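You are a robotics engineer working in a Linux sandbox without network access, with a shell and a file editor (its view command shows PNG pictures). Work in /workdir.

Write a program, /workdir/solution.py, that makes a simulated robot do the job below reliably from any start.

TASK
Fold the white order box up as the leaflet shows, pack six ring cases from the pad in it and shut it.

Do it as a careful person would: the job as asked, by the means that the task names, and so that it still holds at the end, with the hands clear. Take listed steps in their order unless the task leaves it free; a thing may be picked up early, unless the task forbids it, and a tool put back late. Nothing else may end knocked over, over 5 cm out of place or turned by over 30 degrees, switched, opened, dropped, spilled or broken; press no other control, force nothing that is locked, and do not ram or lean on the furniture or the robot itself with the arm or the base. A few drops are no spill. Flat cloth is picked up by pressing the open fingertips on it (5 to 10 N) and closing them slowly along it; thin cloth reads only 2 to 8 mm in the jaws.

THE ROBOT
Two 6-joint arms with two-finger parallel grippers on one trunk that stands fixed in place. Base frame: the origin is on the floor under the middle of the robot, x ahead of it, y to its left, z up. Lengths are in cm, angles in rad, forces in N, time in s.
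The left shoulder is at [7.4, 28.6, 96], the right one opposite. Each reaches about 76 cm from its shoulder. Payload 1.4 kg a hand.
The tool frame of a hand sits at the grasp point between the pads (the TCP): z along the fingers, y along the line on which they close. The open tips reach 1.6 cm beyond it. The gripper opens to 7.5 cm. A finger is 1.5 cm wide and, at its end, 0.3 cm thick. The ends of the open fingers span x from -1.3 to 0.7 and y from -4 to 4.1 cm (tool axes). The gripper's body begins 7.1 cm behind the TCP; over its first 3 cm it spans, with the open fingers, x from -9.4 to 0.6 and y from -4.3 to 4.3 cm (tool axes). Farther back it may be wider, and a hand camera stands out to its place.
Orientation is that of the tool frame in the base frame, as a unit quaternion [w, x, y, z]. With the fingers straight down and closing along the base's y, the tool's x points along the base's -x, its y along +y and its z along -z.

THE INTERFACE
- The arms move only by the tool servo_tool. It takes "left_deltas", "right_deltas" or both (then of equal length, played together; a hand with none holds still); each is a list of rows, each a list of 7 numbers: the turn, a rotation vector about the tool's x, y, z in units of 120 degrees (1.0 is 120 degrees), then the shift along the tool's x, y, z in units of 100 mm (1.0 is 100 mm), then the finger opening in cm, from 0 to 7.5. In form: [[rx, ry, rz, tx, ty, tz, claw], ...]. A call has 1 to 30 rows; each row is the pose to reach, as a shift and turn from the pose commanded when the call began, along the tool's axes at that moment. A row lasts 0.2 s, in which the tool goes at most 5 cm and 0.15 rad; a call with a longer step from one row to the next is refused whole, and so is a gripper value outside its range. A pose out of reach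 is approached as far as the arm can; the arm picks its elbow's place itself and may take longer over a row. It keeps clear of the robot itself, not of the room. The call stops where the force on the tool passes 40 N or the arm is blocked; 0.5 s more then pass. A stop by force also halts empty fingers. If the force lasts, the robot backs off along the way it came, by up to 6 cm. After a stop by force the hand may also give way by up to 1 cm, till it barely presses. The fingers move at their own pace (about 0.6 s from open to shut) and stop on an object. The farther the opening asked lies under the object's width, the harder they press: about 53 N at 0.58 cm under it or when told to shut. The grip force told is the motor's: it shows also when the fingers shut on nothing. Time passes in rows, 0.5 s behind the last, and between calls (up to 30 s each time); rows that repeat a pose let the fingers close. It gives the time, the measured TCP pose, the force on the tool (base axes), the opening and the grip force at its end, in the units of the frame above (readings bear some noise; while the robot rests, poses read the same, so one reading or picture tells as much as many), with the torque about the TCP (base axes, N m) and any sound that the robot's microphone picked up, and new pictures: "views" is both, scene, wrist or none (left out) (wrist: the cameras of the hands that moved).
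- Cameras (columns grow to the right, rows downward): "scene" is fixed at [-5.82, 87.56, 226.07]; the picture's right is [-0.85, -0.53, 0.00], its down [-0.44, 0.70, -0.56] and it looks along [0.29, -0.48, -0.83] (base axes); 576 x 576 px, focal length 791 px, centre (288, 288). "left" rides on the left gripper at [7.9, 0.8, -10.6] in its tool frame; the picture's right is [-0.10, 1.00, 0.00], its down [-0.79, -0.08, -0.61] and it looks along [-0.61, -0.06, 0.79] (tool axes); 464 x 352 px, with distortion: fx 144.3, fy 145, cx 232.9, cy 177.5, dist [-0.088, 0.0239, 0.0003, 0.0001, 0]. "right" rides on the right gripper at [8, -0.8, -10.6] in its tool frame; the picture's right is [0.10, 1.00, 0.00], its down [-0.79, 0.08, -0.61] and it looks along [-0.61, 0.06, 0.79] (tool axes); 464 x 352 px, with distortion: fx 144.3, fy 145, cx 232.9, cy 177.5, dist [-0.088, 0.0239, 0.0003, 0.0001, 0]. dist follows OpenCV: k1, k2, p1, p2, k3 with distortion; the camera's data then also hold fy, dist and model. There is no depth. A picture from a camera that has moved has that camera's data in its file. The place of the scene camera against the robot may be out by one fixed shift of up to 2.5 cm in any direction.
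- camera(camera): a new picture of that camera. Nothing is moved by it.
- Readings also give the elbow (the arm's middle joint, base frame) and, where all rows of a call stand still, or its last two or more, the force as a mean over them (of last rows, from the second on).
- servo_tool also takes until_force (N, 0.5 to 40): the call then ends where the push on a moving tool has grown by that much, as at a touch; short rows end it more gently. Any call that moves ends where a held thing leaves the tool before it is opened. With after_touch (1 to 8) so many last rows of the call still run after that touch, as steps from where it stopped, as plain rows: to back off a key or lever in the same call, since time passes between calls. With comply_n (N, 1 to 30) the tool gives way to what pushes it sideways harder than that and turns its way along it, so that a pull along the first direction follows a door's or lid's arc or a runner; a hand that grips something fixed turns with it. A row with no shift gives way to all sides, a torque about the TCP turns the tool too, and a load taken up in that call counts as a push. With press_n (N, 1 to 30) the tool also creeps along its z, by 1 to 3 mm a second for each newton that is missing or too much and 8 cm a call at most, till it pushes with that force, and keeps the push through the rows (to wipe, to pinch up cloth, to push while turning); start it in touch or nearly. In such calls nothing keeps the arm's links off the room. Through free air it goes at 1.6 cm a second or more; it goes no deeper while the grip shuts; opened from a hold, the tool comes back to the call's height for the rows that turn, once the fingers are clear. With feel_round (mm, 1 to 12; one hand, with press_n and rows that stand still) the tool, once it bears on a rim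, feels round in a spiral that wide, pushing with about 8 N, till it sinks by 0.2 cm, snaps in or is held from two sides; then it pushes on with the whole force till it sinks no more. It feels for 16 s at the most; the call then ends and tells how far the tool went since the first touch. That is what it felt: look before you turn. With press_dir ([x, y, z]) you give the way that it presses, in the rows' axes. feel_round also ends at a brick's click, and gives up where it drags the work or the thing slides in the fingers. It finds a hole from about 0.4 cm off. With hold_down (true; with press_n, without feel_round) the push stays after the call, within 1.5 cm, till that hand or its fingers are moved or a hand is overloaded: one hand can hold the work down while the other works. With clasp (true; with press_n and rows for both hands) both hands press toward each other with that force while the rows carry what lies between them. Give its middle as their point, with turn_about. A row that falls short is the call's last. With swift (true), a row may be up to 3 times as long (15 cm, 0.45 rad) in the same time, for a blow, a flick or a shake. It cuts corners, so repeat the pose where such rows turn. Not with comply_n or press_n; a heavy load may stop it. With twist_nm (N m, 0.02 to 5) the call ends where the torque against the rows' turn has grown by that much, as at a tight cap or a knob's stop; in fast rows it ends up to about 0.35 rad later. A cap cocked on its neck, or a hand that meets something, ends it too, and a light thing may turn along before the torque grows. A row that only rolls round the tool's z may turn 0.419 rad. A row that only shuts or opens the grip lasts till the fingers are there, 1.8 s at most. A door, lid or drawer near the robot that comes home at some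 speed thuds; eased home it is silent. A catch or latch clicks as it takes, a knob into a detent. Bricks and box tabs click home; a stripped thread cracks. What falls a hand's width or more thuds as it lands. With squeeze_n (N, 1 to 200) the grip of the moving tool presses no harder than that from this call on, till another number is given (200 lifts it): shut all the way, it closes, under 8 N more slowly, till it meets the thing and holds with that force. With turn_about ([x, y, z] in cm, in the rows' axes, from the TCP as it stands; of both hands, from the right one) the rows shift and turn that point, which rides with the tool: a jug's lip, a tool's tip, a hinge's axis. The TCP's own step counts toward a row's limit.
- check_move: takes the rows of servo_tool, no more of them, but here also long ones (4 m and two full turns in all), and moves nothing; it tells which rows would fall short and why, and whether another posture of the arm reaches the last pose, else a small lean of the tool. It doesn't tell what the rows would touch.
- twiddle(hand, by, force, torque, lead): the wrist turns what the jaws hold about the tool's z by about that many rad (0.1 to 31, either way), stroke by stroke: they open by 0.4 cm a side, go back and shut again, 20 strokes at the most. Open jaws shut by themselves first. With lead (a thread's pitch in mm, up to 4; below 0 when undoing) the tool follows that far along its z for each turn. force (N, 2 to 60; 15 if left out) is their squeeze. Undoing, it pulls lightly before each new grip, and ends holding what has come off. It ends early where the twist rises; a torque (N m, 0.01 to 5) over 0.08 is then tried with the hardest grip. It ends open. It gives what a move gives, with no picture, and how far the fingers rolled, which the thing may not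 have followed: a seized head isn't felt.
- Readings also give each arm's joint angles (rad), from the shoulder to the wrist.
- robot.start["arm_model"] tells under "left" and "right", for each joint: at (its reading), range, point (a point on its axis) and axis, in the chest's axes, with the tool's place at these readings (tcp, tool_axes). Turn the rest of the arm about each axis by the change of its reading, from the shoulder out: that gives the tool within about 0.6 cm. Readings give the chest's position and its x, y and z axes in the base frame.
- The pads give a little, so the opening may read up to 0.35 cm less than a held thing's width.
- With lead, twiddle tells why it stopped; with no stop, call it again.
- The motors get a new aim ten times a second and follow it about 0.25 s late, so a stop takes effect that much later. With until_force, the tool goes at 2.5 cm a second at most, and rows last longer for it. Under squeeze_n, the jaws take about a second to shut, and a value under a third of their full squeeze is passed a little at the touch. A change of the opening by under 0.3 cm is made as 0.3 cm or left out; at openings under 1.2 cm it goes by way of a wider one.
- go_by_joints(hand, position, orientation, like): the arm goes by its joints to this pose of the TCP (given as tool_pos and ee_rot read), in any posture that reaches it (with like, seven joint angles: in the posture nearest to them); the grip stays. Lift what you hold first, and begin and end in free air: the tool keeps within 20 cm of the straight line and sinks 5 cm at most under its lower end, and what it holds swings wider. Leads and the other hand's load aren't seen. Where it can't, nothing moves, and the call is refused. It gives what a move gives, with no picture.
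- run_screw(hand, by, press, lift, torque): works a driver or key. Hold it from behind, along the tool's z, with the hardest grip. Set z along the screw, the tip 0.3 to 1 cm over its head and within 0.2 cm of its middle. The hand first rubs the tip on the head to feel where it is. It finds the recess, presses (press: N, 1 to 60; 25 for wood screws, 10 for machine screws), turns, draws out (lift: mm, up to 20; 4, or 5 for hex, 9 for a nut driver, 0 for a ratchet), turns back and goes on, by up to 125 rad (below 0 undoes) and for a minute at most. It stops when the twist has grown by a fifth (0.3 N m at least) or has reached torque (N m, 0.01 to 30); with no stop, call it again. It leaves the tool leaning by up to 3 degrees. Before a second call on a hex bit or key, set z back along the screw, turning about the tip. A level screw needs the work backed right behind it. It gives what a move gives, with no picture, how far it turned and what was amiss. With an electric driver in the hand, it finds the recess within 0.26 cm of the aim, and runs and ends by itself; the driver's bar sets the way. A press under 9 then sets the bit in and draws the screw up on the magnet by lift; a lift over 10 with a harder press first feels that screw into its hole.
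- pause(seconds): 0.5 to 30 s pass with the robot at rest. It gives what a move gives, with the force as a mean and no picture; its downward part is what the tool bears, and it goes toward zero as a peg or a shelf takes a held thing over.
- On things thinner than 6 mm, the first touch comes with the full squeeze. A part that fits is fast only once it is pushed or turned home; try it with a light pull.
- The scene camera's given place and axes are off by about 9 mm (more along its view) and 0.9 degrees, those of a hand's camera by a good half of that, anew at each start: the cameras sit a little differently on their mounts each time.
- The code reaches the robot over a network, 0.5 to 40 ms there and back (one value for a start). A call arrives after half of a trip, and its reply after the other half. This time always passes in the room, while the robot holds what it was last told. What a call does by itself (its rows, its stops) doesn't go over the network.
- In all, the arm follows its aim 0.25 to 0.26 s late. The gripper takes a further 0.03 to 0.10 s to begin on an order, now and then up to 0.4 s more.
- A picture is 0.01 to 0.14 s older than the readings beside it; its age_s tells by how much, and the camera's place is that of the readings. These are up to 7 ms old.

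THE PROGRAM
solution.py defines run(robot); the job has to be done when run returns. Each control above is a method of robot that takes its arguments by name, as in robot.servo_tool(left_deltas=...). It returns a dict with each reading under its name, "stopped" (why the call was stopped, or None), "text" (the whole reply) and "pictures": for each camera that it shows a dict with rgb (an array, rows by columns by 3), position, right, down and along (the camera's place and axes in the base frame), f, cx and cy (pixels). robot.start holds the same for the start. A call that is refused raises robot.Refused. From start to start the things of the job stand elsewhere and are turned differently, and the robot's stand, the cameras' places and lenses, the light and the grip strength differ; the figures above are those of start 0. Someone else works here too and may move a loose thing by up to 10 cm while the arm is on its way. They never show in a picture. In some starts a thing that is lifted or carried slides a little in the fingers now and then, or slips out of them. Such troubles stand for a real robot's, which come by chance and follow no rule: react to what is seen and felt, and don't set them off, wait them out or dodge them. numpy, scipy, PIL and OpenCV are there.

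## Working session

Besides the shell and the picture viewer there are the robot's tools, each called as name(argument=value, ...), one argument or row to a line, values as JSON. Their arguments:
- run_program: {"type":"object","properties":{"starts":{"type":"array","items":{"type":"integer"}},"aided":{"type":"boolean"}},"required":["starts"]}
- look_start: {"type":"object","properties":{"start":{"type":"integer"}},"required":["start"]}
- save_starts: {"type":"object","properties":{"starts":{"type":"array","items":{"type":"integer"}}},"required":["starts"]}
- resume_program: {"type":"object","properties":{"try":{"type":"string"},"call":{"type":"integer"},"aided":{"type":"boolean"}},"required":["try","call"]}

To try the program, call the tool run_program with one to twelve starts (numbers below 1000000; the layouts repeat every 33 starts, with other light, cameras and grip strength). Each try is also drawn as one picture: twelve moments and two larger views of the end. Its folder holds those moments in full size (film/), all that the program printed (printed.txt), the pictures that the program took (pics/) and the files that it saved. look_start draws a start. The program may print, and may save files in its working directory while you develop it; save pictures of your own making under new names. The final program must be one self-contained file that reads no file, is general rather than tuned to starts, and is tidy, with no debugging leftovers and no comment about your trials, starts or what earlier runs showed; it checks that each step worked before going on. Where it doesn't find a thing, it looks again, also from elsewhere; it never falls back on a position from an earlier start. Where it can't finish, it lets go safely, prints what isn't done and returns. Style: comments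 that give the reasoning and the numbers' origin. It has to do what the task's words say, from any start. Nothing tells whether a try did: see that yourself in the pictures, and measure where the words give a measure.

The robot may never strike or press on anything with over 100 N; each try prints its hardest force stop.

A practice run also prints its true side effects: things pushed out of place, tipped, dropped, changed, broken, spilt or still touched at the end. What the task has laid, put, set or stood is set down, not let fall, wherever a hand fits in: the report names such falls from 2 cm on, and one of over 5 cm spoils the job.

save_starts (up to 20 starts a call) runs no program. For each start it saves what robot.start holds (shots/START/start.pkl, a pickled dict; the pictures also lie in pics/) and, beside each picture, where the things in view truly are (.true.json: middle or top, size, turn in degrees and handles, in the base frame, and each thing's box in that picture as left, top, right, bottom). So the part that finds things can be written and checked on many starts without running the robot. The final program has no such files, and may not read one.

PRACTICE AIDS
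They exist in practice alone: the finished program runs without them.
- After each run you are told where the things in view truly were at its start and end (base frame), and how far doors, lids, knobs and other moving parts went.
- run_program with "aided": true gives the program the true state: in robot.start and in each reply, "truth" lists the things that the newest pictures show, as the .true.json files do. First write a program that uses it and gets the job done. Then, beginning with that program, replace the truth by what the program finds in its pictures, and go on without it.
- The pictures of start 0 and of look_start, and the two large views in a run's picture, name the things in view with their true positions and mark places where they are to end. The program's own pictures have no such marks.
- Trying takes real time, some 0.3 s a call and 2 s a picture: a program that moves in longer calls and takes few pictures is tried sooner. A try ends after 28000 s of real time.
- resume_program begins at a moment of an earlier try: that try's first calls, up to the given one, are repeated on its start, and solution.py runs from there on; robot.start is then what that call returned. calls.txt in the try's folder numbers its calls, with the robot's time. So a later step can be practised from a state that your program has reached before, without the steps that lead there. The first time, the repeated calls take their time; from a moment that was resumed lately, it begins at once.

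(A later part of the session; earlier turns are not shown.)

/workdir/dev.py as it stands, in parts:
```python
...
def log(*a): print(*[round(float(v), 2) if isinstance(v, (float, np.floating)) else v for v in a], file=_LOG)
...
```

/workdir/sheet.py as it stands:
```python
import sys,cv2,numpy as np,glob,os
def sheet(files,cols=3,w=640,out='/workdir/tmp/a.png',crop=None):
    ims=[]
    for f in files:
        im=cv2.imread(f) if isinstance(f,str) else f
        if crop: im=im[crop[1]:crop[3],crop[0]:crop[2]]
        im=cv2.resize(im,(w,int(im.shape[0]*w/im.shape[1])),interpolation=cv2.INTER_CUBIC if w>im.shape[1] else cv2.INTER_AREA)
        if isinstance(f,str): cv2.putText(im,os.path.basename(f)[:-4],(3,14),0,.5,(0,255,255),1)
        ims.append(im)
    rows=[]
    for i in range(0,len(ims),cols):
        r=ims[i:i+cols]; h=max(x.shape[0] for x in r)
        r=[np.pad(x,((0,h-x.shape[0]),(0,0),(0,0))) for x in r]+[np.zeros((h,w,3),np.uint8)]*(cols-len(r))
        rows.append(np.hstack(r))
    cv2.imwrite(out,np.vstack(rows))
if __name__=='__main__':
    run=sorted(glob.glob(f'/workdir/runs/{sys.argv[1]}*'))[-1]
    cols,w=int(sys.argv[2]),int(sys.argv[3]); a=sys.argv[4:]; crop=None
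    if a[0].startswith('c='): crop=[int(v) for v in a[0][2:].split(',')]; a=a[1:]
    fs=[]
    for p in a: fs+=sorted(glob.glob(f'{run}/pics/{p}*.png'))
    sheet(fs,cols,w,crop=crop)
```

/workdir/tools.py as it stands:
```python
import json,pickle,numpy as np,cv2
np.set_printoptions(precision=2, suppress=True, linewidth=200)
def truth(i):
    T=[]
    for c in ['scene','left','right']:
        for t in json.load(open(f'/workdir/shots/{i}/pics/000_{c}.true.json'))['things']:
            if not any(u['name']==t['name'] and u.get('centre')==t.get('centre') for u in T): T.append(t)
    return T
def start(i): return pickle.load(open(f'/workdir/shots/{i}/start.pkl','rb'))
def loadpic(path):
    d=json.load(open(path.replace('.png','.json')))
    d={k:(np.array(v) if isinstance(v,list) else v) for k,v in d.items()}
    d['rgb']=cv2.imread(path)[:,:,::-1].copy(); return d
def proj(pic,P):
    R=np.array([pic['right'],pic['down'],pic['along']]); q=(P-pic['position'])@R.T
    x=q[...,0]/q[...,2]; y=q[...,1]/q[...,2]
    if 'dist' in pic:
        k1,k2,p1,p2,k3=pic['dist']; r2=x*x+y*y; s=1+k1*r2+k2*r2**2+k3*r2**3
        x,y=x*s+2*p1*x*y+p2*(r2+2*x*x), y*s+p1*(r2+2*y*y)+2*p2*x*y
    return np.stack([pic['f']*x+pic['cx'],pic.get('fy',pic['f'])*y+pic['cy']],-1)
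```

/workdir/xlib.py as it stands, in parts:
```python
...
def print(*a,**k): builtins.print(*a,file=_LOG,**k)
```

run_program(
  starts=[0,6,13,23,11,29,19,3],
  aided=true,
)

```text
start 0: the program ran to its end; ended at 243 s after 147 calls; force stops 0; side effects: none; picture: runs/041_start0/film.png
truly, at the start (base frame, cm): white order box middle [51.7, 14.9, 75.1], turned 22.0 degrees; ring case middle [52.5, -34.9, 76.9], turned 126.0 degrees; white order box inside top [51.6, 15.0, 75.3], turned 22.0 degrees; ring case middle [59.1, -29.5, 76.9], turned 134.0 degrees; ring case middle [65.6, -24.1, 76.9], turned 132.0 degrees; ring case middle [60.5, -17.9, 76.9], turned 125.0 degrees; ring case middle [47.4, -28.7, 76.9], turned 133.0 degrees; ring case middle [54.0, -23.3, 76.9], turned 130.0 degrees; white order box left side middle [40.0, 10.2, 75.1], turned to 0.0 degrees (shut 90.0, open 0.0); white order box left back ear middle [36.0, 20.0, 75.1], turned to 0.0 degrees (shut 90.0, open 0.0); white order box left front ear middle [44.0, 0.2, 75.1], turned to -0.0 degrees (shut 90.0, open 0.0); white order box left lid wing middle [33.1, 30.1, 75.1], turned to 0.0 degrees (shut 90.0, open 0.0); white order box front wall middle [55.6, 5.0, 75.1], turned to -0.0 degrees (shut 90.0, open 0.0); white order box back wall middle [47.7, 24.7, 75.1], turned to -0.0 degrees (shut 90.0, open 0.0); pink mould half middle [47.5, -45.0, 75.8], turned -84.0 degrees; white order box wall top middle [56.7, 2.4, 75.1], turned to 0.0 degrees (shut 90.0, open 0.0)
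truly, at the end (base frame, cm): white order box middle [58.4, 11.9, 75.2], turned 13.0 degrees; ring case middle [52.5, -34.9, 76.9], turned 126.0 degrees; white order box inside top [58.4, 12.0, 75.3], turned 13.0 degrees; ring case middle [59.1, -29.5, 76.9], turned 134.0 degrees; ring case middle [65.6, -24.1, 76.9], turned 132.0 degrees; ring case middle [60.5, -17.9, 76.9], turned 125.0 degrees; ring case middle [47.4, -28.7, 76.9], turned 133.0 degrees; ring case middle [54.0, -23.3, 76.9], turned 130.0 degrees; white order box left lid wing middle [42.4, 29.8, 75.2], turned to 0.3 degrees (shut 90.0, open 0.0); white order box left back ear middle [43.8, 19.4, 75.2], turned to 0.4 degrees (shut 90.0, open 0.0); white order box lid middle [53.8, 32.1, 75.1], turned to 0.1 degrees (shut 90.0, open 0.0); white order box lid flap middle [51.6, 41.5, 75.2], turned to 0.5 degrees (shut 90.0, open 0.0); white order box back wall middle [56.0, 22.2, 75.2], turned to -0.1 degrees (shut 90.0, open 0.0); white order box left side middle [46.1, 9.0, 75.2], turned to 0.3 degrees (shut 90.0, open 0.0); white order box right lid wing middle [65.0, 35.0, 75.2], turned to 0.4 degrees (shut 90.0, open 0.0); white order box right back ear middle [68.3, 25.0, 75.2], turned to 0.1 degrees (shut 90.0, open 0.0)
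truly, parts that move: white order box left side turns from 90 (shut) to 0 (open) degrees: 0 at the start, 0 to 8.5 on the way, 0.3 at the end; white order box left back ear turns from 90 (shut) to 0 (open) degrees: 0 at the start, 0 to 0.9 on the way, 0.4 at the end; white order box left front ear turns from 90 (shut) to 0 (open) degrees: -0 at the start, -0 to 1.2 on the way, 1.1 at the end; white order box left lid wing turns from 90 (shut) to 0 (open) degrees: 0 at the start, 0 to 9.8 on the way, 0.3 at the end; white order box front wall turns from 90 (shut) to 0 (open) degrees: -0 at the start, -0.1 to 0.6 on the way, 0.2 at the end; white order box back wall turns from 90 (shut) to 0 (open) degrees: -0 at the start, -0.5 to 0.2 on the way, -0.1 at the end; white order box wall top turns from 90 (shut) to 0 (open) degrees: 0 at the start, 0 to 0.6 on the way, 0.2 at the end; white order box lid flap turns from 90 (shut) to 0 (open) degrees: 0 at the start, 0 to 8.5 on the way, 0.5 at the end

start 6: the program ran to its end; ended at 187 s after 109 calls; force stops 1, the hardest at 40 N; side effects: none; picture: runs/041_start6/film.png
truly, at the start (base frame, cm): white order box middle [43.8, 23.0, 75.1], turned -12.0 degrees; ring case middle [35.3, -8.8, 76.9], turned 77.0 degrees; white order box inside top [43.8, 23.2, 75.3], turned -12.0 degrees; ring case middle [36.6, -0.9, 76.9], turned 84.0 degrees; ring case middle [45.0, -2.3, 76.9], turned 81.0 degrees; ring case middle [52.0, -11.6, 76.9], turned 83.0 degrees; ring case middle [53.3, -3.7, 76.9], turned 76.0 degrees; ring case middle [43.6, -10.2, 76.9], turned 85.0 degrees; locating pin middle [28.0, -58.5, 76.6], turned -90.0 degrees; mould clamp middle [40.5, -45.0, 78.8], turned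 -90.0 degrees; spacer middle [32.2, -59.5, 76.7], turned -90.0 degrees; thumb nut middle [36.7, -59.5, 77.0], turned -90.0 degrees; pink mould half middle [32.5, -30.0, 75.8], turned -84.0 degrees; locating pin middle [28.0, -62.5, 76.6], turned -90.0 degrees; white order box left front ear middle [29.3, 15.0, 75.1], turned to -0.0 degrees (shut 90.0, open 0.0); fittings board middle [32.5, -62.5, 75.6], turned -90.0 degrees
truly, at the end (base frame, cm): white order box middle [48.8, 22.8, 75.2], turned -7.0 degrees; ring case middle [35.3, -8.8, 76.9], turned 77.0 degrees; white order box inside top [48.8, 23.0, 75.3], turned -7.0 degrees; ring case middle [36.6, -0.9, 76.9], turned 84.0 degrees; ring case middle [45.0, -2.3, 76.9], turned 81.0 degrees; ring case middle [52.0, -11.6, 76.9], turned 83.0 degrees; ring case middle [53.3, -3.7, 76.9], turned 76.0 degrees; ring case middle [43.6, -10.2, 76.9], turned 85.0 degrees; white order box left lid wing middle [39.8, 45.1, 75.2], turned to 0.7 degrees (shut 90.0, open 0.0); white order box left back ear middle [37.5, 34.8, 75.2], turned to 0.8 degrees (shut 90.0, open 0.0); white order box lid middle [51.2, 43.4, 75.1], turned to 0.2 degrees (shut 90.0, open 0.0); white order box lid flap middle [52.4, 53.0, 75.2], turned to 0.5 degrees (shut 90.0, open 0.0); white order box back wall middle [50.0, 33.4, 75.2], turned to -0.2 degrees (shut 90.0, open 0.0); white order box left side middle [36.3, 24.3, 75.2], turned to 0.2 degrees (shut 90.0, open 0.0); white order box right lid wing middle [62.8, 42.3, 75.2], turned to 0.1 degrees (shut 90.0, open 0.0); pink mould half middle [32.5, -30.0, 75.8], turned -84.0 degrees
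truly, parts that move: white order box left front ear turns from 90 (shut) to 0 (open) degrees: -0 at the start, -0 to 0.7 on the way, 0.6 at the end; white order box left back ear turns from 90 (shut) to 0 (open) degrees: 0 at the start, 0 to 1.1 on the way, 0.8 at the end; white order box wall top turns from 90 (shut) to 0 (open) degrees: 0 at the start, -0.1 to 0 on the way, -0 at the end; white order box front wall turns from 90 (shut) to 0 (open) degrees: -0 at the start, -0 to 1.1 on the way, 0.5 at the end; white order box right front ear turns from 90 (shut) to 0 (open) degrees: -0 at the start, -0 to -0 on the way, -0 at the end; white order box inner wall turns from 90 (shut) to 0 (open) degrees: 0 at the start, -0.1 to 0 on the way, -0.1 at the end; white order box right side turns from 90 (shut) to 0 (open) degrees: -0 at the start, -0 to -0 on the way, 0 at the end; white order box left side turns from 90 (shut) to 0 (open) degrees: 0 at the start, 0 to 9.3 on the way, 0.2 at the end

start 13: the program ran to its end; ended at 242 s after 143 calls; force stops 1, the hardest at 40 N; side effects: none; picture: runs/041_start13/film.png
truly, at the start (base frame, cm): white order box middle [49.3, 8.0, 75.1], turned 1.0 degrees; ring case middle [46.1, -35.4, 76.9], turned 171.0 degrees; white order box inside top [49.3, 8.2, 75.3], turned 1.0 degrees; ring case middle [55.8, -28.9, 76.9], turned 172.0 degrees; ring case middle [49.9, -18.8, 76.9], turned 163.0 degrees; ring case middle [48.0, -27.1, 76.9], turned 168.0 degrees; ring case middle [57.7, -20.6, 76.9], turned 170.0 degrees; ring case middle [53.9, -37.2, 76.9], turned 164.0 degrees; white order box left side middle [36.7, 7.8, 75.1], turned to 0.0 degrees (shut 90.0, open 0.0); white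 order box left front ear middle [36.9, -3.0, 75.1], turned to -0.0 degrees (shut 90.0, open 0.0); white order box left back ear middle [36.5, 18.4, 75.1], turned to 0.0 degrees (shut 90.0, open 0.0); white order box front wall middle [49.5, -2.6, 75.1], turned to -0.0 degrees (shut 90.0, open 0.0); white order box wall top middle [49.6, -5.4, 75.1], turned to 0.0 degrees (shut 90.0, open 0.0); white order box inner wall middle [49.6, -8.1, 75.1], turned to 0.0 degrees (shut 90.0, open 0.0); pad middle [51.9, -28.0, 75.3], turned 167.0 degrees; white order box back wall middle [49.1, 18.6, 75.1], turned to -0.0 degrees (shut 90.0, open 0.0)
truly, at the end (base frame, cm): white order box middle [55.0, 3.7, 75.2], turned -5.0 degrees; ring case middle [46.1, -35.7, 76.9], turned 171.0 degrees; white order box inside top [55.0, 3.9, 75.3], turned -5.0 degrees; ring case middle [55.7, -29.1, 76.9], turned 173.0 degrees; ring case middle [49.8, -19.1, 76.9], turned 164.0 degrees; ring case middle [47.9, -27.4, 76.9], turned 168.0 degrees; ring case middle [57.6, -20.8, 76.9], turned 171.0 degrees; ring case middle [53.9, -37.4, 76.9], turned 165.0 degrees; white order box left lid wing middle [45.4, 25.7, 75.2], turned to 0.2 degrees (shut 90.0, open 0.0); white order box left back ear middle [43.4, 15.4, 75.2], turned to 0.4 degrees (shut 90.0, open 0.0); white order box lid middle [56.9, 24.4, 75.2], turned to 0.2 degrees (shut 90.0, open 0.0); white order box lid flap middle [57.8, 34.0, 75.2], turned to 0.4 degrees (shut 90.0, open 0.0); white order box back wall middle [55.9, 14.3, 75.2], turned to -0.3 degrees (shut 90.0, open 0.0); white order box left side middle [42.4, 4.9, 75.2], turned to 0.3 degrees (shut 90.0, open 0.0); white order box right lid wing middle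 [68.4, 23.6, 75.2], turned to 0.3 degrees (shut 90.0, open 0.0); white order box right back ear middle [68.5, 13.1, 75.2], turned to 0.3 degrees (shut 90.0, open 0.0)
truly, parts that move: white order box left side turns from 90 (shut) to 0 (open) degrees: 0 at the start, 0 to 8.6 on the way, 0.3 at the end; white order box left front ear turns from 90 (shut) to 0 (open) degrees: -0 at the start, -0 to 0.6 on the way, 0.6 at the end; white order box left back ear turns from 90 (shut) to 0 (open) degrees: 0 at the start, 0 to 0.7 on the way, 0.4 at the end; white order box front wall turns from 90 (shut) to 0 (open) degrees: -0 at the start, -0 to 0.9 on the way, 0.3 at the end; white order box wall top turns from 90 (shut) to 0 (open) degrees: 0 at the start, 0 to 0.2 on the way, 0.1 at the end; white order box inner wall turns from 90 (shut) to 0 (open) degrees: 0 at the start, -0.1 to 0 on the way, -0.1 at the end; white order box back wall turns from 90 (shut) to 0 (open) degrees: -0 at the start, -0.5 to 0.2 on the way, -0.3 at the end; white order box left lid wing turns from 90 (shut) to 0 (open) degrees: 0 at the start, 0 to 10.4 on the way, 0.2 at the end

start 23: the program ran to its end; ended at 242 s after 147 calls; force stops 3, the hardest at 40 N; side effects: none; picture: runs/041_start23/film.png
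truly, at the start (base frame, cm): white order box middle [42.6, 5.2, 75.1], turned 20.0 degrees; ring case middle [45.8, -19.2, 76.9], turned -169.0 degrees; white order box inside top [42.6, 5.3, 75.3], turned 20.0 degrees; ring case middle [53.5, -17.1, 76.9], turned -162.0 degrees; ring case middle [58.1, -33.4, 76.9], turned -168.0 degrees; ring case middle [50.4, -35.6, 76.9], turned -161.0 degrees; ring case middle [48.1, -27.4, 76.9], turned -164.0 degrees; ring case middle [55.8, -25.2, 76.9], turned -160.0 degrees; white order box left side middle [30.8, 0.8, 75.1], turned to 0.0 degrees (shut 90.0, open 0.0); white order box left front ear middle [34.6, -9.3, 75.1], turned to -0.0 degrees (shut 90.0, open 0.0); white order box left back ear middle [27.1, 10.7, 75.1], turned to 0.0 degrees (shut 90.0, open 0.0); white order box front wall middle [46.3, -4.8, 75.1], turned to -0.0 degrees (shut 90.0, open 0.0); white order box back wall middle [38.9, 15.1, 75.1], turned to -0.0 degrees (shut 90.0, open 0.0); white order box wall top middle [47.3, -7.4, 75.1], turned to 0.0 degrees (shut 90.0, open 0.0); pad middle [52.0, -26.3, 75.3], turned -165.0 degrees; white order box left lid wing middle [24.4, 20.8, 75.1], turned to 0.0 degrees (shut 90.0, open 0.0)
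truly, at the end (base frame, cm): white order box middle [43.2, 1.3, 75.2], turned 29.0 degrees; ring case middle [49.6, -24.4, 76.9], turned -162.0 degrees; white order box inside top [43.1, 1.4, 75.3], turned 29.0 degrees; ring case middle [53.6, -19.3, 76.9], turned -158.0 degrees; ring case middle [58.9, -35.5, 76.9], turned -164.0 degrees; ring case middle [51.3, -37.8, 76.9], turned -158.0 degrees; ring case middle [48.7, -29.8, 76.9], turned -161.0 degrees; ring case middle [56.3, -27.4, 76.9], turned -156.0 degrees; white order box right lid wing middle [43.1, 25.3, 75.2], turned to 0.2 degrees (shut 90.0, open 0.0); white order box right back ear middle [49.1, 16.6, 75.2], turned to 0.3 degrees (shut 90.0, open 0.0); white order box lid middle [33.1, 19.4, 75.1], turned to 0.1 degrees (shut 90.0, open 0.0); white order box lid flap middle [28.4, 27.8, 75.2], turned to 0.5 degrees (shut 90.0, open 0.0); white order box back wall middle [38.0, 10.5, 75.2], turned to -0.1 degrees (shut 90.0, open 0.0); white order box right side middle [54.2, 7.4, 75.2], turned to 0.4 degrees (shut 90.0, open 0.0); white order box left lid wing middle [22.8, 14.0, 75.2], turned to 0.7 degrees (shut 90.0, open 0.0); white order box left back ear middle [27.1, 4.4, 75.2], turned to 0.1 degrees (shut 90.0, open 0.0)
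truly, parts that move: white order box left side turns from 90 (shut) to 0 (open) degrees: 0 at the start, 0 to 9.1 on the way, 0.1 at the end; white order box left front ear turns from 90 (shut) to 0 (open) degrees: -0 at the start, -0 to 0.6 on the way, 0.6 at the end; white order box left back ear turns from 90 (shut) to 0 (open) degrees: 0 at the start, 0 to 0.6 on the way, 0.1 at the end; white order box front wall turns from 90 (shut) to 0 (open) degrees: -0 at the start, -0 to 1 on the way, 0.4 at the end; white order box back wall turns from 90 (shut) to 0 (open) degrees: -0 at the start, -0.9 to 0.3 on the way, -0.1 at the end; white order box wall top turns from 90 (shut) to 0 (open) degrees: 0 at the start, -0.1 to 0 on the way, -0.1 at the end; white order box left lid wing turns from 90 (shut) to 0 (open) degrees: 0 at the start, 0 to 0.7 on the way, 0.7 at the end; white order box lid flap turns from 90 (shut) to 0 (open) degrees: 0 at the start, 0 to 9.4 on the way, 0.5 at the end

start 11: the program ran to its end; ended at 247 s after 147 calls; force stops 1, the hardest at 40 N; side effects: none; picture: runs/041_start11/film.png
truly, at the start (base frame, cm): white order box middle [46.7, 11.7, 75.1], turned 11.0 degrees; ring case middle [47.0, -24.7, 76.9], turned -17.0 degrees; white order box inside top [46.6, 11.8, 75.3], turned 11.0 degrees; ring case middle [44.4, -32.8, 76.9], turned -22.0 degrees; ring case middle [49.6, -16.6, 76.9], turned -14.0 degrees; ring case middle [42.0, -14.2, 76.9], turned -21.0 degrees; ring case middle [36.8, -30.4, 76.9], turned -15.0 degrees; ring case middle [39.4, -22.3, 76.9], turned -13.0 degrees; white order box left front ear middle [36.4, -1.3, 75.1], turned to -0.0 degrees (shut 90.0, open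 0.0); white order box left side middle [34.3, 9.2, 75.1], turned to 0.0 degrees (shut 90.0, open 0.0); white order box left back ear middle [32.2, 19.6, 75.1], turned to 0.0 degrees (shut 90.0, open 0.0); white order box front wall middle [48.7, 1.3, 75.1], turned to -0.0 degrees (shut 90.0, open 0.0); white order box wall top middle [49.3, -1.5, 75.1], turned to 0.0 degrees (shut 90.0, open 0.0); white order box inner wall middle [49.8, -4.2, 75.1], turned to 0.0 degrees (shut 90.0, open 0.0); pad middle [43.2, -23.5, 75.3], turned -18.0 degrees; white order box back wall middle [44.6, 22.1, 75.1], turned to -0.0 degrees (shut 90.0, open 0.0)
truly, at the end (base frame, cm): white order box middle [51.7, 7.9, 75.2], turned 2.0 degrees; ring case middle [46.9, -25.4, 76.9], turned -17.0 degrees; white order box inside top [51.7, 8.1, 75.3], turned 2.0 degrees; ring case middle [44.3, -33.6, 76.9], turned -22.0 degrees; ring case middle [49.5, -17.4, 76.9], turned -14.0 degrees; ring case middle [41.9, -15.0, 76.9], turned -21.0 degrees; ring case middle [36.7, -31.1, 76.9], turned -15.0 degrees; ring case middle [39.3, -23.0, 76.9], turned -13.0 degrees; white order box left lid wing middle [39.2, 28.4, 75.2], turned to 0.1 degrees (shut 90.0, open 0.0); white order box left back ear middle [38.7, 17.9, 75.2], turned to 0.3 degrees (shut 90.0, open 0.0); white order box lid middle [50.8, 28.6, 75.1], turned to 0.1 degrees (shut 90.0, open 0.0); white order box lid flap middle [50.4, 38.2, 75.2], turned to 0.5 degrees (shut 90.0, open 0.0); white order box back wall middle [51.2, 18.5, 75.2], turned to -0.2 degrees (shut 90.0, open 0.0); white order box left side middle [39.1, 7.4, 75.2], turned to 0.3 degrees (shut 90.0, open 0.0); white order box right lid wing middle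 [62.4, 29.4, 75.2], turned to 0.6 degrees (shut 90.0, open 0.0); white order box right back ear middle [63.8, 19.0, 75.2], turned to 0.2 degrees (shut 90.0, open 0.0)
truly, parts that move: white order box left front ear turns from 90 (shut) to 0 (open) degrees: -0 at the start, -0 to 0.7 on the way, 0.3 at the end; white order box left side turns from 90 (shut) to 0 (open) degrees: 0 at the start, 0 to 8.8 on the way, 0.3 at the end; white order box left back ear turns from 90 (shut) to 0 (open) degrees: 0 at the start, 0 to 1.4 on the way, 0.3 at the end; white order box front wall turns from 90 (shut) to 0 (open) degrees: -0 at the start, -0.1 to 0.8 on the way, 0.2 at the end; white order box wall top turns from 90 (shut) to 0 (open) degrees: 0 at the start, 0 to 0.5 on the way, 0.2 at the end; white order box inner wall turns from 90 (shut) to 0 (open) degrees: 0 at the start, -0.1 to 0 on the way, -0.1 at the end; white order box back wall turns from 90 (shut) to 0 (open) degrees: -0 at the start, -0.6 to 0.3 on the way, -0.2 at the end; white order box left lid wing turns from 90 (shut) to 0 (open) degrees: 0 at the start, 0 to 9.4 on the way, 0.1 at the end

start 29: the program ran to its end; ended at 241 s after 143 calls; force stops 4, the hardest at 40 N; side effects: none; picture: runs/041_start29/film.png
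truly, at the start (base frame, cm): white order box middle [50.3, 25.1, 75.1], turned 16.0 degrees; ring case middle [44.7, -7.8, 76.9], turned 62.0 degrees; white order box inside top [50.2, 25.2, 75.3], turned 16.0 degrees; ring case middle [55.8, -4.1, 76.9], turned 66.0 degrees; ring case middle [63.5, -7.6, 76.9], turned 61.0 degrees; ring case middle [60.2, -14.9, 76.9], turned 68.0 degrees; ring case middle [48.1, -0.5, 76.9], turned 69.0 degrees; ring case middle [52.5, -11.3, 76.9], turned 70.0 degrees; white order box left front ear middle [41.1, 11.3, 75.1], turned to -0.0 degrees (shut 90.0, open 0.0); white order box left side middle [38.1, 21.6, 75.1], turned to 0.0 degrees (shut 90.0, open 0.0); white order box left back ear middle [35.3, 31.8, 75.1], turned to 0.0 degrees (shut 90.0, open 0.0); locating pin middle [43.0, -58.5, 76.6], turned -90.0 degrees; white order box front wall middle [53.2, 14.8, 75.1], turned to -0.0 degrees (shut 90.0, open 0.0); white order box wall top middle [53.9, 12.1, 75.1], turned to 0.0 degrees (shut 90.0, open 0.0); white order box inner wall middle [54.7, 9.5, 75.1], turned to 0.0 degrees (shut 90.0, open 0.0); locating pin middle [43.0, -62.5, 76.6], turned -90.0 degrees
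truly, at the end (base frame, cm): white order box middle [60.1, 22.4, 75.2], turned 10.0 degrees; ring case middle [44.7, -7.8, 76.9], turned 62.0 degrees; white order box inside top [60.1, 22.6, 75.3], turned 10.0 degrees; ring case middle [55.8, -4.1, 76.9], turned 66.0 degrees; ring case middle [63.5, -7.6, 76.9], turned 61.0 degrees; ring case middle [60.2, -14.9, 76.9], turned 68.0 degrees; ring case middle [48.1, -0.5, 76.9], turned 69.0 degrees; ring case middle [52.5, -11.3, 76.9], turned 70.0 degrees; white order box left lid wing middle [45.0, 41.0, 75.2], turned to 0.2 degrees (shut 90.0, open 0.0); white order box left back ear middle [45.9, 30.5, 75.2], turned to 0.2 degrees (shut 90.0, open 0.0); white order box lid middle [56.4, 42.8, 75.1], turned to 0.2 degrees (shut 90.0, open 0.0); white order box lid flap middle [54.7, 52.3, 75.2], turned to 1.0 degrees (shut 90.0, open 0.0); white order box back wall middle [58.2, 32.8, 75.2], turned to -0.2 degrees (shut 90.0, open 0.0); white order box left side middle [47.7, 20.1, 75.2], turned to 0.4 degrees (shut 90.0, open 0.0); white order box right lid wing middle [67.8, 45.2, 75.2], turned to 0.6 degrees (shut 90.0, open 0.0); white order box right back ear middle [70.6, 35.0, 75.2], turned to 0.1 degrees (shut 90.0, open 0.0)
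truly, parts that move: white order box left front ear turns from 90 (shut) to 0 (open) degrees: -0 at the start, -0 to 0.7 on the way, 0.3 at the end; white order box left side turns from 90 (shut) to 0 (open) degrees: 0 at the start, 0 to 9.4 on the way, 0.4 at the end; white order box left back ear turns from 90 (shut) to 0 (open) degrees: 0 at the start, 0 to 1 on the way, 0.2 at the end; white order box front wall turns from 90 (shut) to 0 (open) degrees: -0 at the start, -0 to 0.9 on the way, 0.7 at the end; white order box wall top turns from 90 (shut) to 0 (open) degrees: 0 at the start, -0.1 to 0 on the way, -0.1 at the end; white order box inner wall turns from 90 (shut) to 0 (open) degrees: 0 at the start, -0.1 to 0 on the way, -0.1 at the end; white order box left lid wing turns from 90 (shut) to 0 (open) degrees: 0 at the start, 0 to 10.2 on the way, 0.2 at the end; white order box lid turns from 90 (shut) to 0 (open) degrees: -0 at the start, -0.3 to 0.3 on the way, 0.2 at the end

start 19: the program ran to its end; ended at 178 s after 109 calls; force stops 4, the hardest at 40 N; side effects: none; picture: runs/041_start19/film.png
truly, at the start (base frame, cm): white order box middle [38.9, 27.6, 75.1], turned -16.0 degrees; ring case middle [42.6, -25.0, 76.9], turned 162.0 degrees; white order box inside top [38.9, 27.7, 75.3], turned -16.0 degrees; ring case middle [39.4, -6.5, 76.9], turned 161.0 degrees; ring case middle [44.9, -16.8, 76.9], turned 170.0 degrees; ring case middle [34.9, -22.9, 76.9], turned 169.0 degrees; ring case middle [37.2, -14.7, 76.9], turned 166.0 degrees; ring case middle [47.1, -8.6, 76.9], turned 168.0 degrees; white order box inner wall middle [34.3, 12.1, 75.1], turned to 0.0 degrees (shut 90.0, open 0.0);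 white order box wall top middle [35.1, 14.7, 75.1], turned to -0.0 degrees (shut 90.0, open 0.0); white order box front wall middle [35.9, 17.4, 75.1], turned to -0.0 degrees (shut 90.0, open 0.0); pad middle [41.0, -15.7, 75.3], turned 165.0 degrees; white order box left front ear middle [23.8, 20.8, 75.1], turned to -0.0 degrees (shut 90.0, open 0.0); pink mould half middle [32.5, -40.0, 75.8], turned -84.0 degrees; white order box right front ear middle [47.9, 13.7, 75.1], turned to -0.0 degrees (shut 90.0, open 0.0); yellow mould half middle [45.5, -40.0, 75.8], turned -95.0 degrees
truly, at the end (base frame, cm): white order box middle [46.6, 23.8, 75.2], turned -27.0 degrees; ring case middle [42.6, -25.0, 76.9], turned 162.0 degrees; white order box inside top [46.7, 23.9, 75.3], turned -27.0 degrees; ring case middle [39.4, -6.5, 76.9], turned 161.0 degrees; ring case middle [44.9, -16.8, 76.9], turned 170.0 degrees; ring case middle [34.9, -22.9, 76.9], turned 169.0 degrees; ring case middle [37.2, -14.7, 76.9], turned 166.0 degrees; ring case middle [47.1, -8.6, 76.9], turned 168.0 degrees; white order box left lid wing middle [45.9, 47.8, 75.2], turned to 0.1 degrees (shut 90.0, open 0.0); white order box left back ear middle [40.2, 38.9, 75.2], turned to 0.4 degrees (shut 90.0, open 0.0); white order box lid middle [56.1, 42.3, 75.1], turned to 0.0 degrees (shut 90.0, open 0.0); perforated flask middle [45.5, 67.0, 82.5], turned -90.0 degrees; white order box lid flap middle [60.4, 50.9, 75.2], turned to 0.6 degrees (shut 90.0, open 0.0); white order box back wall middle [51.5, 33.3, 75.2], turned to -0.0 degrees (shut 90.0, open 0.0); white order box left side middle [35.4, 29.5, 75.2], turned to 0.4 degrees (shut 90.0, open 0.0); pink mould half middle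 [32.5, -40.0, 75.8], turned -84.0 degrees
truly, parts that move: white order box inner wall turns from 90 (shut) to 0 (open) degrees: 0 at the start, -0.1 to 0 on the way, -0.1 at the end; white order box wall top turns from 90 (shut) to 0 (open) degrees: -0 at the start, -0 to 0.2 on the way, 0 at the end; white order box front wall turns from 90 (shut) to 0 (open) degrees: -0 at the start, -0.1 to 1 on the way, 0.3 at the end; white order box left front ear turns from 90 (shut) to 0 (open) degrees: -0 at the start, -0 to 1.3 on the way, 0.4 at the end; white order box right front ear turns from 90 (shut) to 0 (open) degrees: -0 at the start, -0 to -0 on the way, -0 at the end; white order box left back ear turns from 90 (shut) to 0 (open) degrees: 0 at the start, 0 to 1.3 on the way, 0.4 at the end; white order box left side turns from 90 (shut) to 0 (open) degrees: 0 at the start, -0.1 to 9.4 on the way, 0.4 at the end; white order box left lid wing turns from 90 (shut) to 0 (open) degrees: 0 at the start, -0.2 to 9.4 on the way, 0.1 at the end

start 3: the program ran to its end; ended at 239 s after 143 calls; force stops 4, the hardest at 40 N; side effects: none; picture: runs/041_start3/film.png
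truly, at the start (base frame, cm): white order box middle [53.7, 19.2, 75.1], turned 19.0 degrees; ring case middle [55.8, -10.2, 76.9], turned 117.0 degrees; white order box inside top [53.7, 19.4, 75.3], turned 19.0 degrees; ring case middle [48.5, -14.6, 76.9], turned 122.0 degrees; ring case middle [45.4, -25.8, 76.9], turned 118.0 degrees; ring case middle [59.9, -17.0, 76.9], turned 124.0 degrees; ring case middle [41.2, -19.0, 76.9], turned 125.0 degrees; ring case middle [52.6, -21.4, 76.9], turned 126.0 degrees; pink mould half middle [42.5, -40.0, 75.8], turned -84.0 degrees; white order box left side middle [41.8, 15.1, 75.1], turned to 0.0 degrees (shut 90.0, open 0.0); white order box left front ear middle [45.3, 5.0, 75.1], turned to -0.0 degrees (shut 90.0, open 0.0); white order box left back ear middle [38.4, 25.1, 75.1], turned to 0.0 degrees (shut 90.0, open 0.0); mould clamp middle [50.5, -55.0, 78.8], turned -90.0 degrees; spacer middle [42.2, -69.5, 76.7], turned -90.0 degrees; thumb nut middle [46.7, -69.5, 77.0], turned -90.0 degrees; fittings board middle [42.5, -72.5, 75.6], turned -90.0 degrees
truly, at the end (base frame, cm): white order box middle [59.3, 16.5, 75.2], turned 10.0 degrees; ring case middle [55.8, -10.2, 76.9], turned 117.0 degrees; white order box inside top [59.2, 16.6, 75.3], turned 10.0 degrees; ring case middle [48.5, -14.6, 76.9], turned 122.0 degrees; ring case middle [45.4, -25.8, 76.9], turned 118.0 degrees; ring case middle [59.9, -17.0, 76.9], turned 124.0 degrees; ring case middle [41.2, -19.0, 76.9], turned 125.0 degrees; ring case middle [52.6, -21.4, 76.9], turned 126.0 degrees; white order box left lid wing middle [44.1, 35.1, 75.2], turned to 0.2 degrees (shut 90.0, open 0.0); white order box left back ear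 middle [45.0, 24.6, 75.2], turned to 0.7 degrees (shut 90.0, open 0.0); white order box lid middle [55.6, 36.9, 75.1], turned to 0.1 degrees (shut 90.0, open 0.0); white order box lid flap middle [53.9, 46.4, 75.2], turned to 0.9 degrees (shut 90.0, open 0.0); white order box back wall middle [57.4, 26.9, 75.2], turned to -0.1 degrees (shut 90.0, open 0.0); white order box left side middle [46.9, 14.2, 75.2], turned to 0.6 degrees (shut 90.0, open 0.0); white order box right lid wing middle [66.9, 39.2, 75.2], turned to 0.5 degrees (shut 90.0, open 0.0); white order box right back ear middle [69.8, 29.1, 75.2], turned to 0.0 degrees (shut 90.0, open 0.0)
truly, parts that move: white order box left side turns from 90 (shut) to 0 (open) degrees: 0 at the start, -0.3 to 9.5 on the way, 0.6 at the end; white order box left front ear turns from 90 (shut) to 0 (open) degrees: -0 at the start, -0 to 0.6 on the way, 0.5 at the end; white order box left back ear turns from 90 (shut) to 0 (open) degrees: 0 at the start, 0 to 1.2 on the way, 0.7 at the end; white order box left lid wing turns from 90 (shut) to 0 (open) degrees: 0 at the start, 0 to 8.9 on the way, 0.2 at the end; white order box lid flap turns from 90 (shut) to 0 (open) degrees: 0 at the start, 0 to 8.7 on the way, 0.9 at the end; white order box lid turns from 90 (shut) to 0 (open) degrees: -0 at the start, -0.4 to 0.5 on the way, 0.1 at the end; white order box back wall turns from 90 (shut) to 0 (open) degrees: -0 at the start, -0.6 to 0.4 on the way, -0.1 at the end; white order box inner wall turns from 90 (shut) to 0 (open) degrees: 0 at the start, -0.1 to 0 on the way, -0.1 at the end
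```

```bash
cd /workdir; head -1 runs/041_start0/log.txt; for s in 0 6 13 23 11 29 19 3; do echo "== $s: $(grep -c 'survey.*True' runs/041_start$s/log.txt) $(grep residuals runs/041_start$s/log.txt)"; grep -E '^(touch|left \[|right \[)' runs/041_start$s/log.txt | cut -c1-130; done; python3 - <<'E'
import glob,re,collections
T=collections.OrderedDict()
for s in (0,6,13,23,11,29,19,3):
    for l in open(f'/workdir/runs/041_start{s}/log.txt'):
        if l.startswith('RES'):
            m=re.match(r'RES (.*?) (F .*?) g (\S+) (\S+) ang (\S+) (\S+) .* (\w+) (\w+)$',l)
            T.setdefault(m[1],collections.OrderedDict()).setdefault(m[2],[]).append('%4.1f/%1.0f%s'%(float(m[3]),abs(float(m[6])),' ' if m[7]==m[8]=='True' else '!'))
for n,v in T.items():
    print(n)
    for k,r in v.items(): print('  %-32s'%k,' '.join(r))
E
```

```text
can read True /workdir/runs/041_start0
== 0: 12 residuals [1.91 4.03 1.91 1.86 2.33 7.45] 12
touch right [ -7.26 -12.02   0.01] [ -7.  -12.    0.3] -0.97 [-2.2 -0.5  9.3]
touch left [-5.    0.1  -0.04] [-5.  -0.   0.3] -1.0 [-1.5  0.8  9. ]
left [-0.62  0.73  0.16  4.99 -0.23 -2.07] [ 2.13 -0.43  0.28] [-0.28 -0.48  0.02] [0.2  0.13 0.02]
right [-0.81  0.28  0.02  1.54 -1.27  1.97] [ 0.54 -0.34 -0.41] [-0.01  0.12  0.04] [-0.76 -0.22 -0.  ]
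== 6: 12 residuals [2.02 1.46 1.   2.83 3.24 2.2 ] 12
touch right [ -7.07 -16.48   0.31] [ -7.  -16.5   0.3] -1.0 [ 1.3 -0.1 10.8]
touch left [-5.11  0.14 -0.  ] [-5.  -0.   0.3] -1.0 [ 2.7 -1.1 10. ]
left [-0.52 -0.08 -0.02 -4.02 -2.46  4.16] [-1.58  0.49  0.3 ] [-0.16 -0.16 -0.03] [-0.1  -0.39 -0.05]
right [-0.17  0.22  0.48 -1.96  0.83 -2.24] [-1.16  0.23  0.4 ] [-0.04 -0.27 -0.04] [ 0.16 -0.09 -0.54]
== 13: 11 residuals [13.59 12.25  1.43  8.11 16.92 26.3 ] 11
touch right [ -6.94 -12.11   0.1 ] [ -7.  -12.    0.3] -1.0 [1.4 1.3 7.7]
touch left [-5.04  0.07  0.06] [-5.  -0.   0.3] -1.0 [ 0.6 -1.   9.9]
left [ 0.44 -0.47  0.99 -5.33  1.34 -1.04] [-1.59 -0.37  0.33] [-0.1  -0.09  0.07] [ 0.11 -0.48 -0.36]
right [ 0.25  0.09  0.04  2.11  1.7  -0.78] [0.69 0.09 0.02] [ 0.31 -0.62 -0.03] [ 0.04 -0.06 -0.36]
== 23: 13 residuals [13.63  7.13  0.98  5.18  7.9  19.01] 13
touch right [-5.02 -0.04  0.04] [-5.  -0.   0.3] -1.0 [0.8 1.5 9.9]
touch left [-5.   -0.06  0.22] [-5.  -0.   0.3] -1.0 [ 2.8 -2.5 13.1]
left [ 0.12 -0.67  0.7  -5.35  0.08 -3.61] [-1.72 -0.29 -0.03] [-0.16  0.07  0.03] [ 0.45  0.19 -1.31]
right [-0.35  0.09 -0.15  2.54 -0.9  -4.26] [ 0.77  0.06 -0.03] [-0.24 -0.11 -0.09] [ 0.46  0.12 -0.07]
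== 11: 13 residuals [1.92 1.87 1.84 1.62 2.5  4.9 ] 13
touch right [ -7.11 -12.09  -0.12] [ -7.  -12.    0.3] -1.0 [1.5 2.2 8.8]
touch left [-5.16 -0.05 -0.21] [-5.  -0.   0.3] -1.0 [-0.2  0.5  8.4]
left [ 0.06  0.21  0.32 -0.06  0.07 -0.08] [ 0.31 -0.06  0.31] [-0.21 -0.05  0.02] [-0.02 -0.09  1.12]
right [-0.27  0.19  0.03  0.3   0.02 -0.23] [-0.02 -0.12  0.02] [ 0.29 -0.51 -0.03] [ 0.45 -0.01 -0.67]
== 29: 13 residuals [1.91 1.68 1.55 1.75 1.75 4.95] 13
touch right [-12.79 -10.99   0.11] [-12.5 -11.    0.3] -0.97 [ 1.6  1.2 10.1]
touch left [-4.98  0.17 -0.12] [-5.   0.   0.3] -1.0 [ 0.1 -1.   9.3]
left [-0.33  0.12  1.15 -0.71 -1.65  0.27] [0.32 0.24 0.64] [ 0.18  0.2  -0.06] [0.06 0.34 0.85]
right [0.38 0.22 0.23 2.23 1.06 0.09] [ 0.87  0.03 -0.39] [ 0.53 -0.54  0.01] [-0.14 -0.08  0.56]
== 19: 13 residuals [3.35 1.62 1.12 1.92 1.55 4.62] 13
touch right [ -7.34 -12.37   0.18] [ -7.  -12.    0.3] -0.97 [ 0.  -0.1  8.6]
touch left [-5.08 -0.03 -0.09] [-5.  -0.   0.3] -1.0 [-0.1 -0.7  7.2]
left [ 0.15 -0.01  0.3  -1.31  1.59  0.37] [-0.43 -0.21  0.23] [-0.36  0.08  0.  ] [0.38 0.03 0.17]
right [ 0.66  0.11  0.03  1.26  2.3  -3.89] [ 0.5   0.36 -0.44] [ 0.22  0.56 -0.06] [ 0.18 -0.09 -0.47]
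== 3: 13 residuals [2.58 2.13 1.4  1.96 1.63 3.78] 13
touch right [-12.67 -11.08   0.11] [-12.5 -11.    0.3] -0.97 [ 1.3  1.9 11.4]
touch left [-5.15 -0.04 -0.11] [-5.   0.   0.3] -1.0 [ 1.3 -0.8  9.6]
left [ 0.55 -0.02  0.71  0.87  1.61  2.61] [ 0.66 -0.08  0.39] [ 0.09 -0.37 -0.02] [ 0.52 -0.14 -0.47]
right [ 0.21  0.39  0.82 -0.25 -0.21 -1.19] [ 0.37 -0.33  0.29] [-0.25  0.15  0.02] [-0.16 -0.5   0.04]
left side
  F 16 da 2.5 H 2 on 0 sl 0         4.4/8   8.9/8   7.9/8   8.0/8   4.3/0   7.8/8   4.6/0   9.6/8 
  F 16 da 1.5 H 2 on 0 sl 0         6.6/8   5.9/9   6.7/8   9.4/9   5.7/9   6.5/9   7.9/9   0.1/0!
  F 16 da 3.5 H 2 on 0 sl 0         2.2/0  13.4/1   7.9/8   7.7/0   7.1/0   0.1/0!  0.0/0!  0.2/0 
  F 16 da 2.5 H 4 on 0 sl 0         3.4/0   5.6/8   3.2/0   8.5/9   2.5/0   6.3/9   7.9/9   7.6/8 
  F 21 da 2.5 H 3 on 0 sl 0         8.2/8  12.6/8   0.0/0! 13.5/8  11.9/9  13.8/9  15.6/9   9.5/9 
  F 16 da 2.5 H 2 on 0.6 sl 0       7.5/8   0.4/0!  7.9/8   0.0/0!  9.7/8   9.9/9   0.1/0! 10.1/10 
  F 21 da 1.5 H 4 on 0.6 sl 0       8.2/8   9.5/9   7.0/8   7.8/8   8.5/9  11.6/9   0.0/0!  8.1/9 
  F 16 da 2.5 H 2 on 0 sl 12        5.8/8  11.6/8   6.0/9   8.5/8   8.7/8   0.1/0!  0.1/0!  6.1/8 
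  F 16 da 2.5 H 2 on 0 sl -12       2.4/0   4.7/9   8.6/8   9.0/8   8.2/8  11.8/9   8.7/0  10.7/8 
lid flap
  F 16 da 2.5 H 2 on 0 sl 0         6.1/7   3.6/0  10.8/9   7.4/8  12.5/8   5.1/7 
  F 16 da 1.5 H 2 on 0 sl 0         5.0/7   4.8/7   0.1/0!  4.5/0   5.3/6   5.8/7 
  F 16 da 3.5 H 2 on 0 sl 0         5.9/0  11.3/7  12.4/9  10.7/9  14.4/8   5.8/7 
  F 16 da 2.5 H 4 on 0 sl 0         5.0/0   8.7/8  12.8/9   5.4/0   0.3/7! 12.3/9 
  F 21 da 2.5 H 3 on 0 sl 0        12.7/8  10.4/7  14.1/9   7.2/8  11.6/8  12.9/8 
  F 16 da 2.5 H 2 on 0.6 sl 0       7.0/8   7.1/8   9.5/8   3.6/0  13.3/8   5.0/7 
  F 21 da 1.5 H 4 on 0.6 sl 0      12.0/8  11.0/7  13.2/8  12.9/8  12.1/8  11.5/8 
  F 16 da 2.5 H 2 on 0 sl 12        6.1/7   6.3/8   5.0/0 
  F 16 da 2.5 H 2 on 0 sl -12       1.8/0  11.2/8   6.3/8   7.1/8   6.2/8   0.4/0!
left lid wing
  F 16 da 2.5 H 2 on 0 sl 0         8.7/8  15.8/8   8.6/9  12.9/9   8.7/9   8.8/8   9.9/9 
  F 16 da 1.5 H 2 on 0 sl 0        11.5/10   2.6/0   3.1/0  12.6/9  12.6/9   4.5/0   8.0/9 
  F 16 da 3.5 H 2 on 0 sl 0        12.6/1   6.2/8  15.2/10   6.3/0  13.4/1   4.6/0   5.7/0 
  F 16 da 2.5 H 4 on 0 sl 0         6.8/8   4.7/0   9.1/9   0.6/0   6.7/10   0.8/0   0.2/0!
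  F 21 da 2.5 H 3 on 0 sl 0         9.5/8  12.6/8  12.5/9   7.4/9  13.5/9   6.6/9   8.9/9 
  F 16 da 2.5 H 2 on 0.6 sl 0       7.0/8   9.8/8   9.4/9   8.6/8   8.3/9   6.5/8   9.1/9 
  F 21 da 1.5 H 4 on 0.6 sl 0       6.3/9   5.0/8   6.9/10   0.1/0!  0.0/0!  8.1/8   0.5/0!
  F 16 da 2.5 H 2 on 0 sl 12        5.0/7   7.6/0   8.0/9   4.3/0   7.8/8   3.6/0   5.0/7 
  F 16 da 2.5 H 2 on 0 sl -12       4.9/0  10.6/8   6.8/9   0.0/0  11.5/10  11.5/9  12.5/9 
right lid wing
  F 16 da 2.5 H 2 on 0 sl 0        10.4/11 
  F 16 da 1.5 H 2 on 0 sl 0         7.2/9 
  F 16 da 3.5 H 2 on 0 sl 0         0.1/0!
  F 16 da 2.5 H 4 on 0 sl 0         7.2/10 
  F 21 da 2.5 H 3 on 0 sl 0        20.4/10 
  F 16 da 2.5 H 2 on 0.6 sl 0       8.0/9 
  F 21 da 1.5 H 4 on 0.6 sl 0       9.3/10 
  F 16 da 2.5 H 2 on 0 sl 12        5.9/8 
  F 16 da 2.5 H 2 on 0 sl -12       1.1/0 
```

```bash
cd /workdir
python3 - <<'E'
import sys; sys.path.insert(0,'/workdir')
from sheet import sheet
import cv2
a=cv2.imread('/workdir/shots/17/pics/000_scene.png'); b=cv2.imread('/workdir/shots/6/pics/000_scene.png'); c=cv2.imread('/workdir/shots/14/pics/000_scene.png')
sheet([a,b,c],3,576)
E
ls runs/041_start0/film | head -20
```

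```text
00_0s.png
01_22s.png
02_43s.png
03_52s.png
04_71s.png
05_91s.png
06_112s.png
07_133s.png
08_159s.png
09_181s.png
10_215s.png
11_243s.png
```

View /workdir/tmp/a.png

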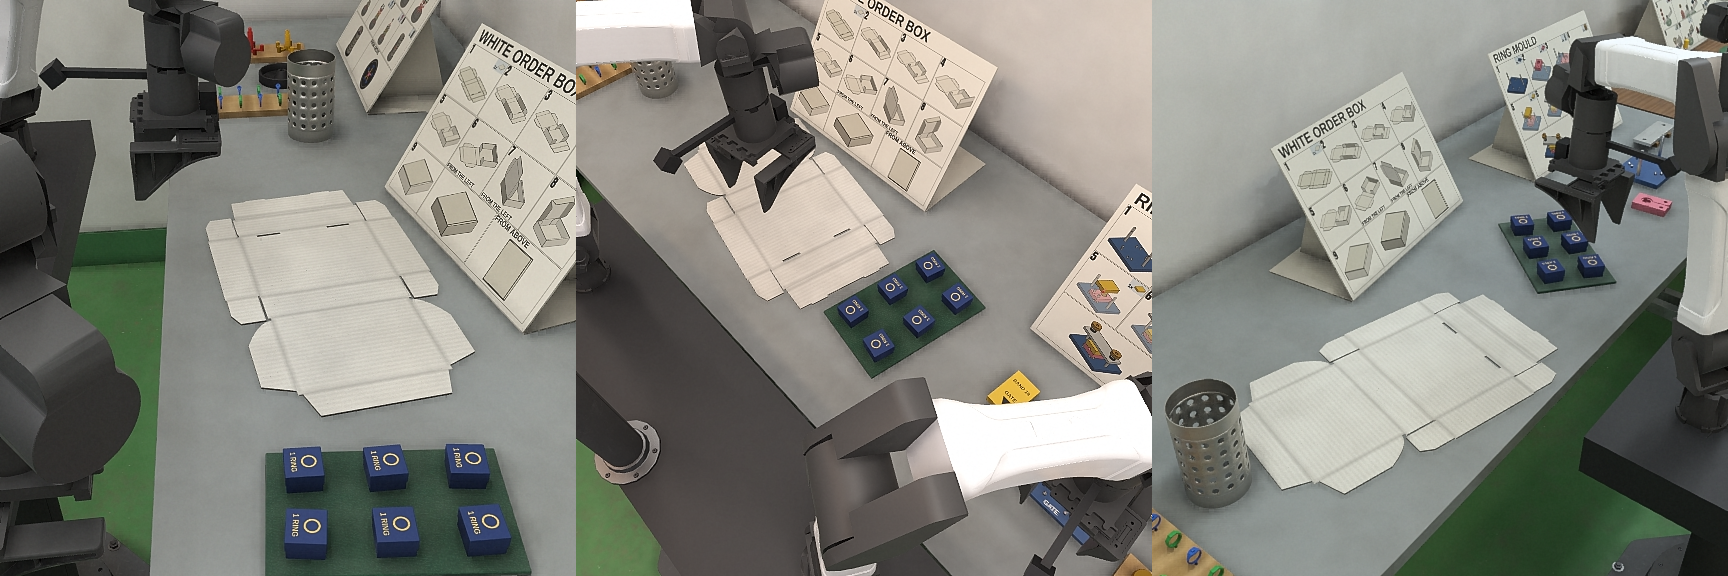

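```bash
cd /workdir && python3 - <<'E'
import sys; sys.path.insert(0,'/workdir')
from tools import *
from sheet import sheet
from scipy.spatial.transform import Rotation as Rot
ims=[]
for i,h in ((17,'left'),(14,'right'),(6,'left')):
    s=start(i); pic={k:(np.array(v) if isinstance(v,list) else v) for k,v in s['pictures']['scene'].items()}
    q=s[h+'_ee_rot']; R=Rot.from_quat([*q[1:],q[0]]).as_matrix(); p=np.array(s[h+'_tool_pos'])
    sy=np.sign((pic['position']-p)@R[:,1])*3.9
    S=25; xs=np.arange(-14,8,1/S); zs=np.arange(-14,6,1/S); X,Z=np.meshgrid(xs,zs)
    P=p+np.stack([X,np.full_like(X,sy),Z],-1)@R.T; uv=proj(pic,P).astype(np.float32)
    im=cv2.remap(pic['rgb'][:,:,::-1],uv[...,0],uv[...,1],cv2.INTER_CUBIC); im=(255*(im/255.)**.6).astype(np.uint8)
    for x in range(-14,8,2):
        for z in range(-14,6,2): cv2.circle(im,(int((x+14)*S),int((z+14)*S)),2,(0,0,255) if x==0 or z==0 else (0,255,255),-1)
    ims.append(im)
sheet(ims,3,550)
E
```

```text
(no output)
```

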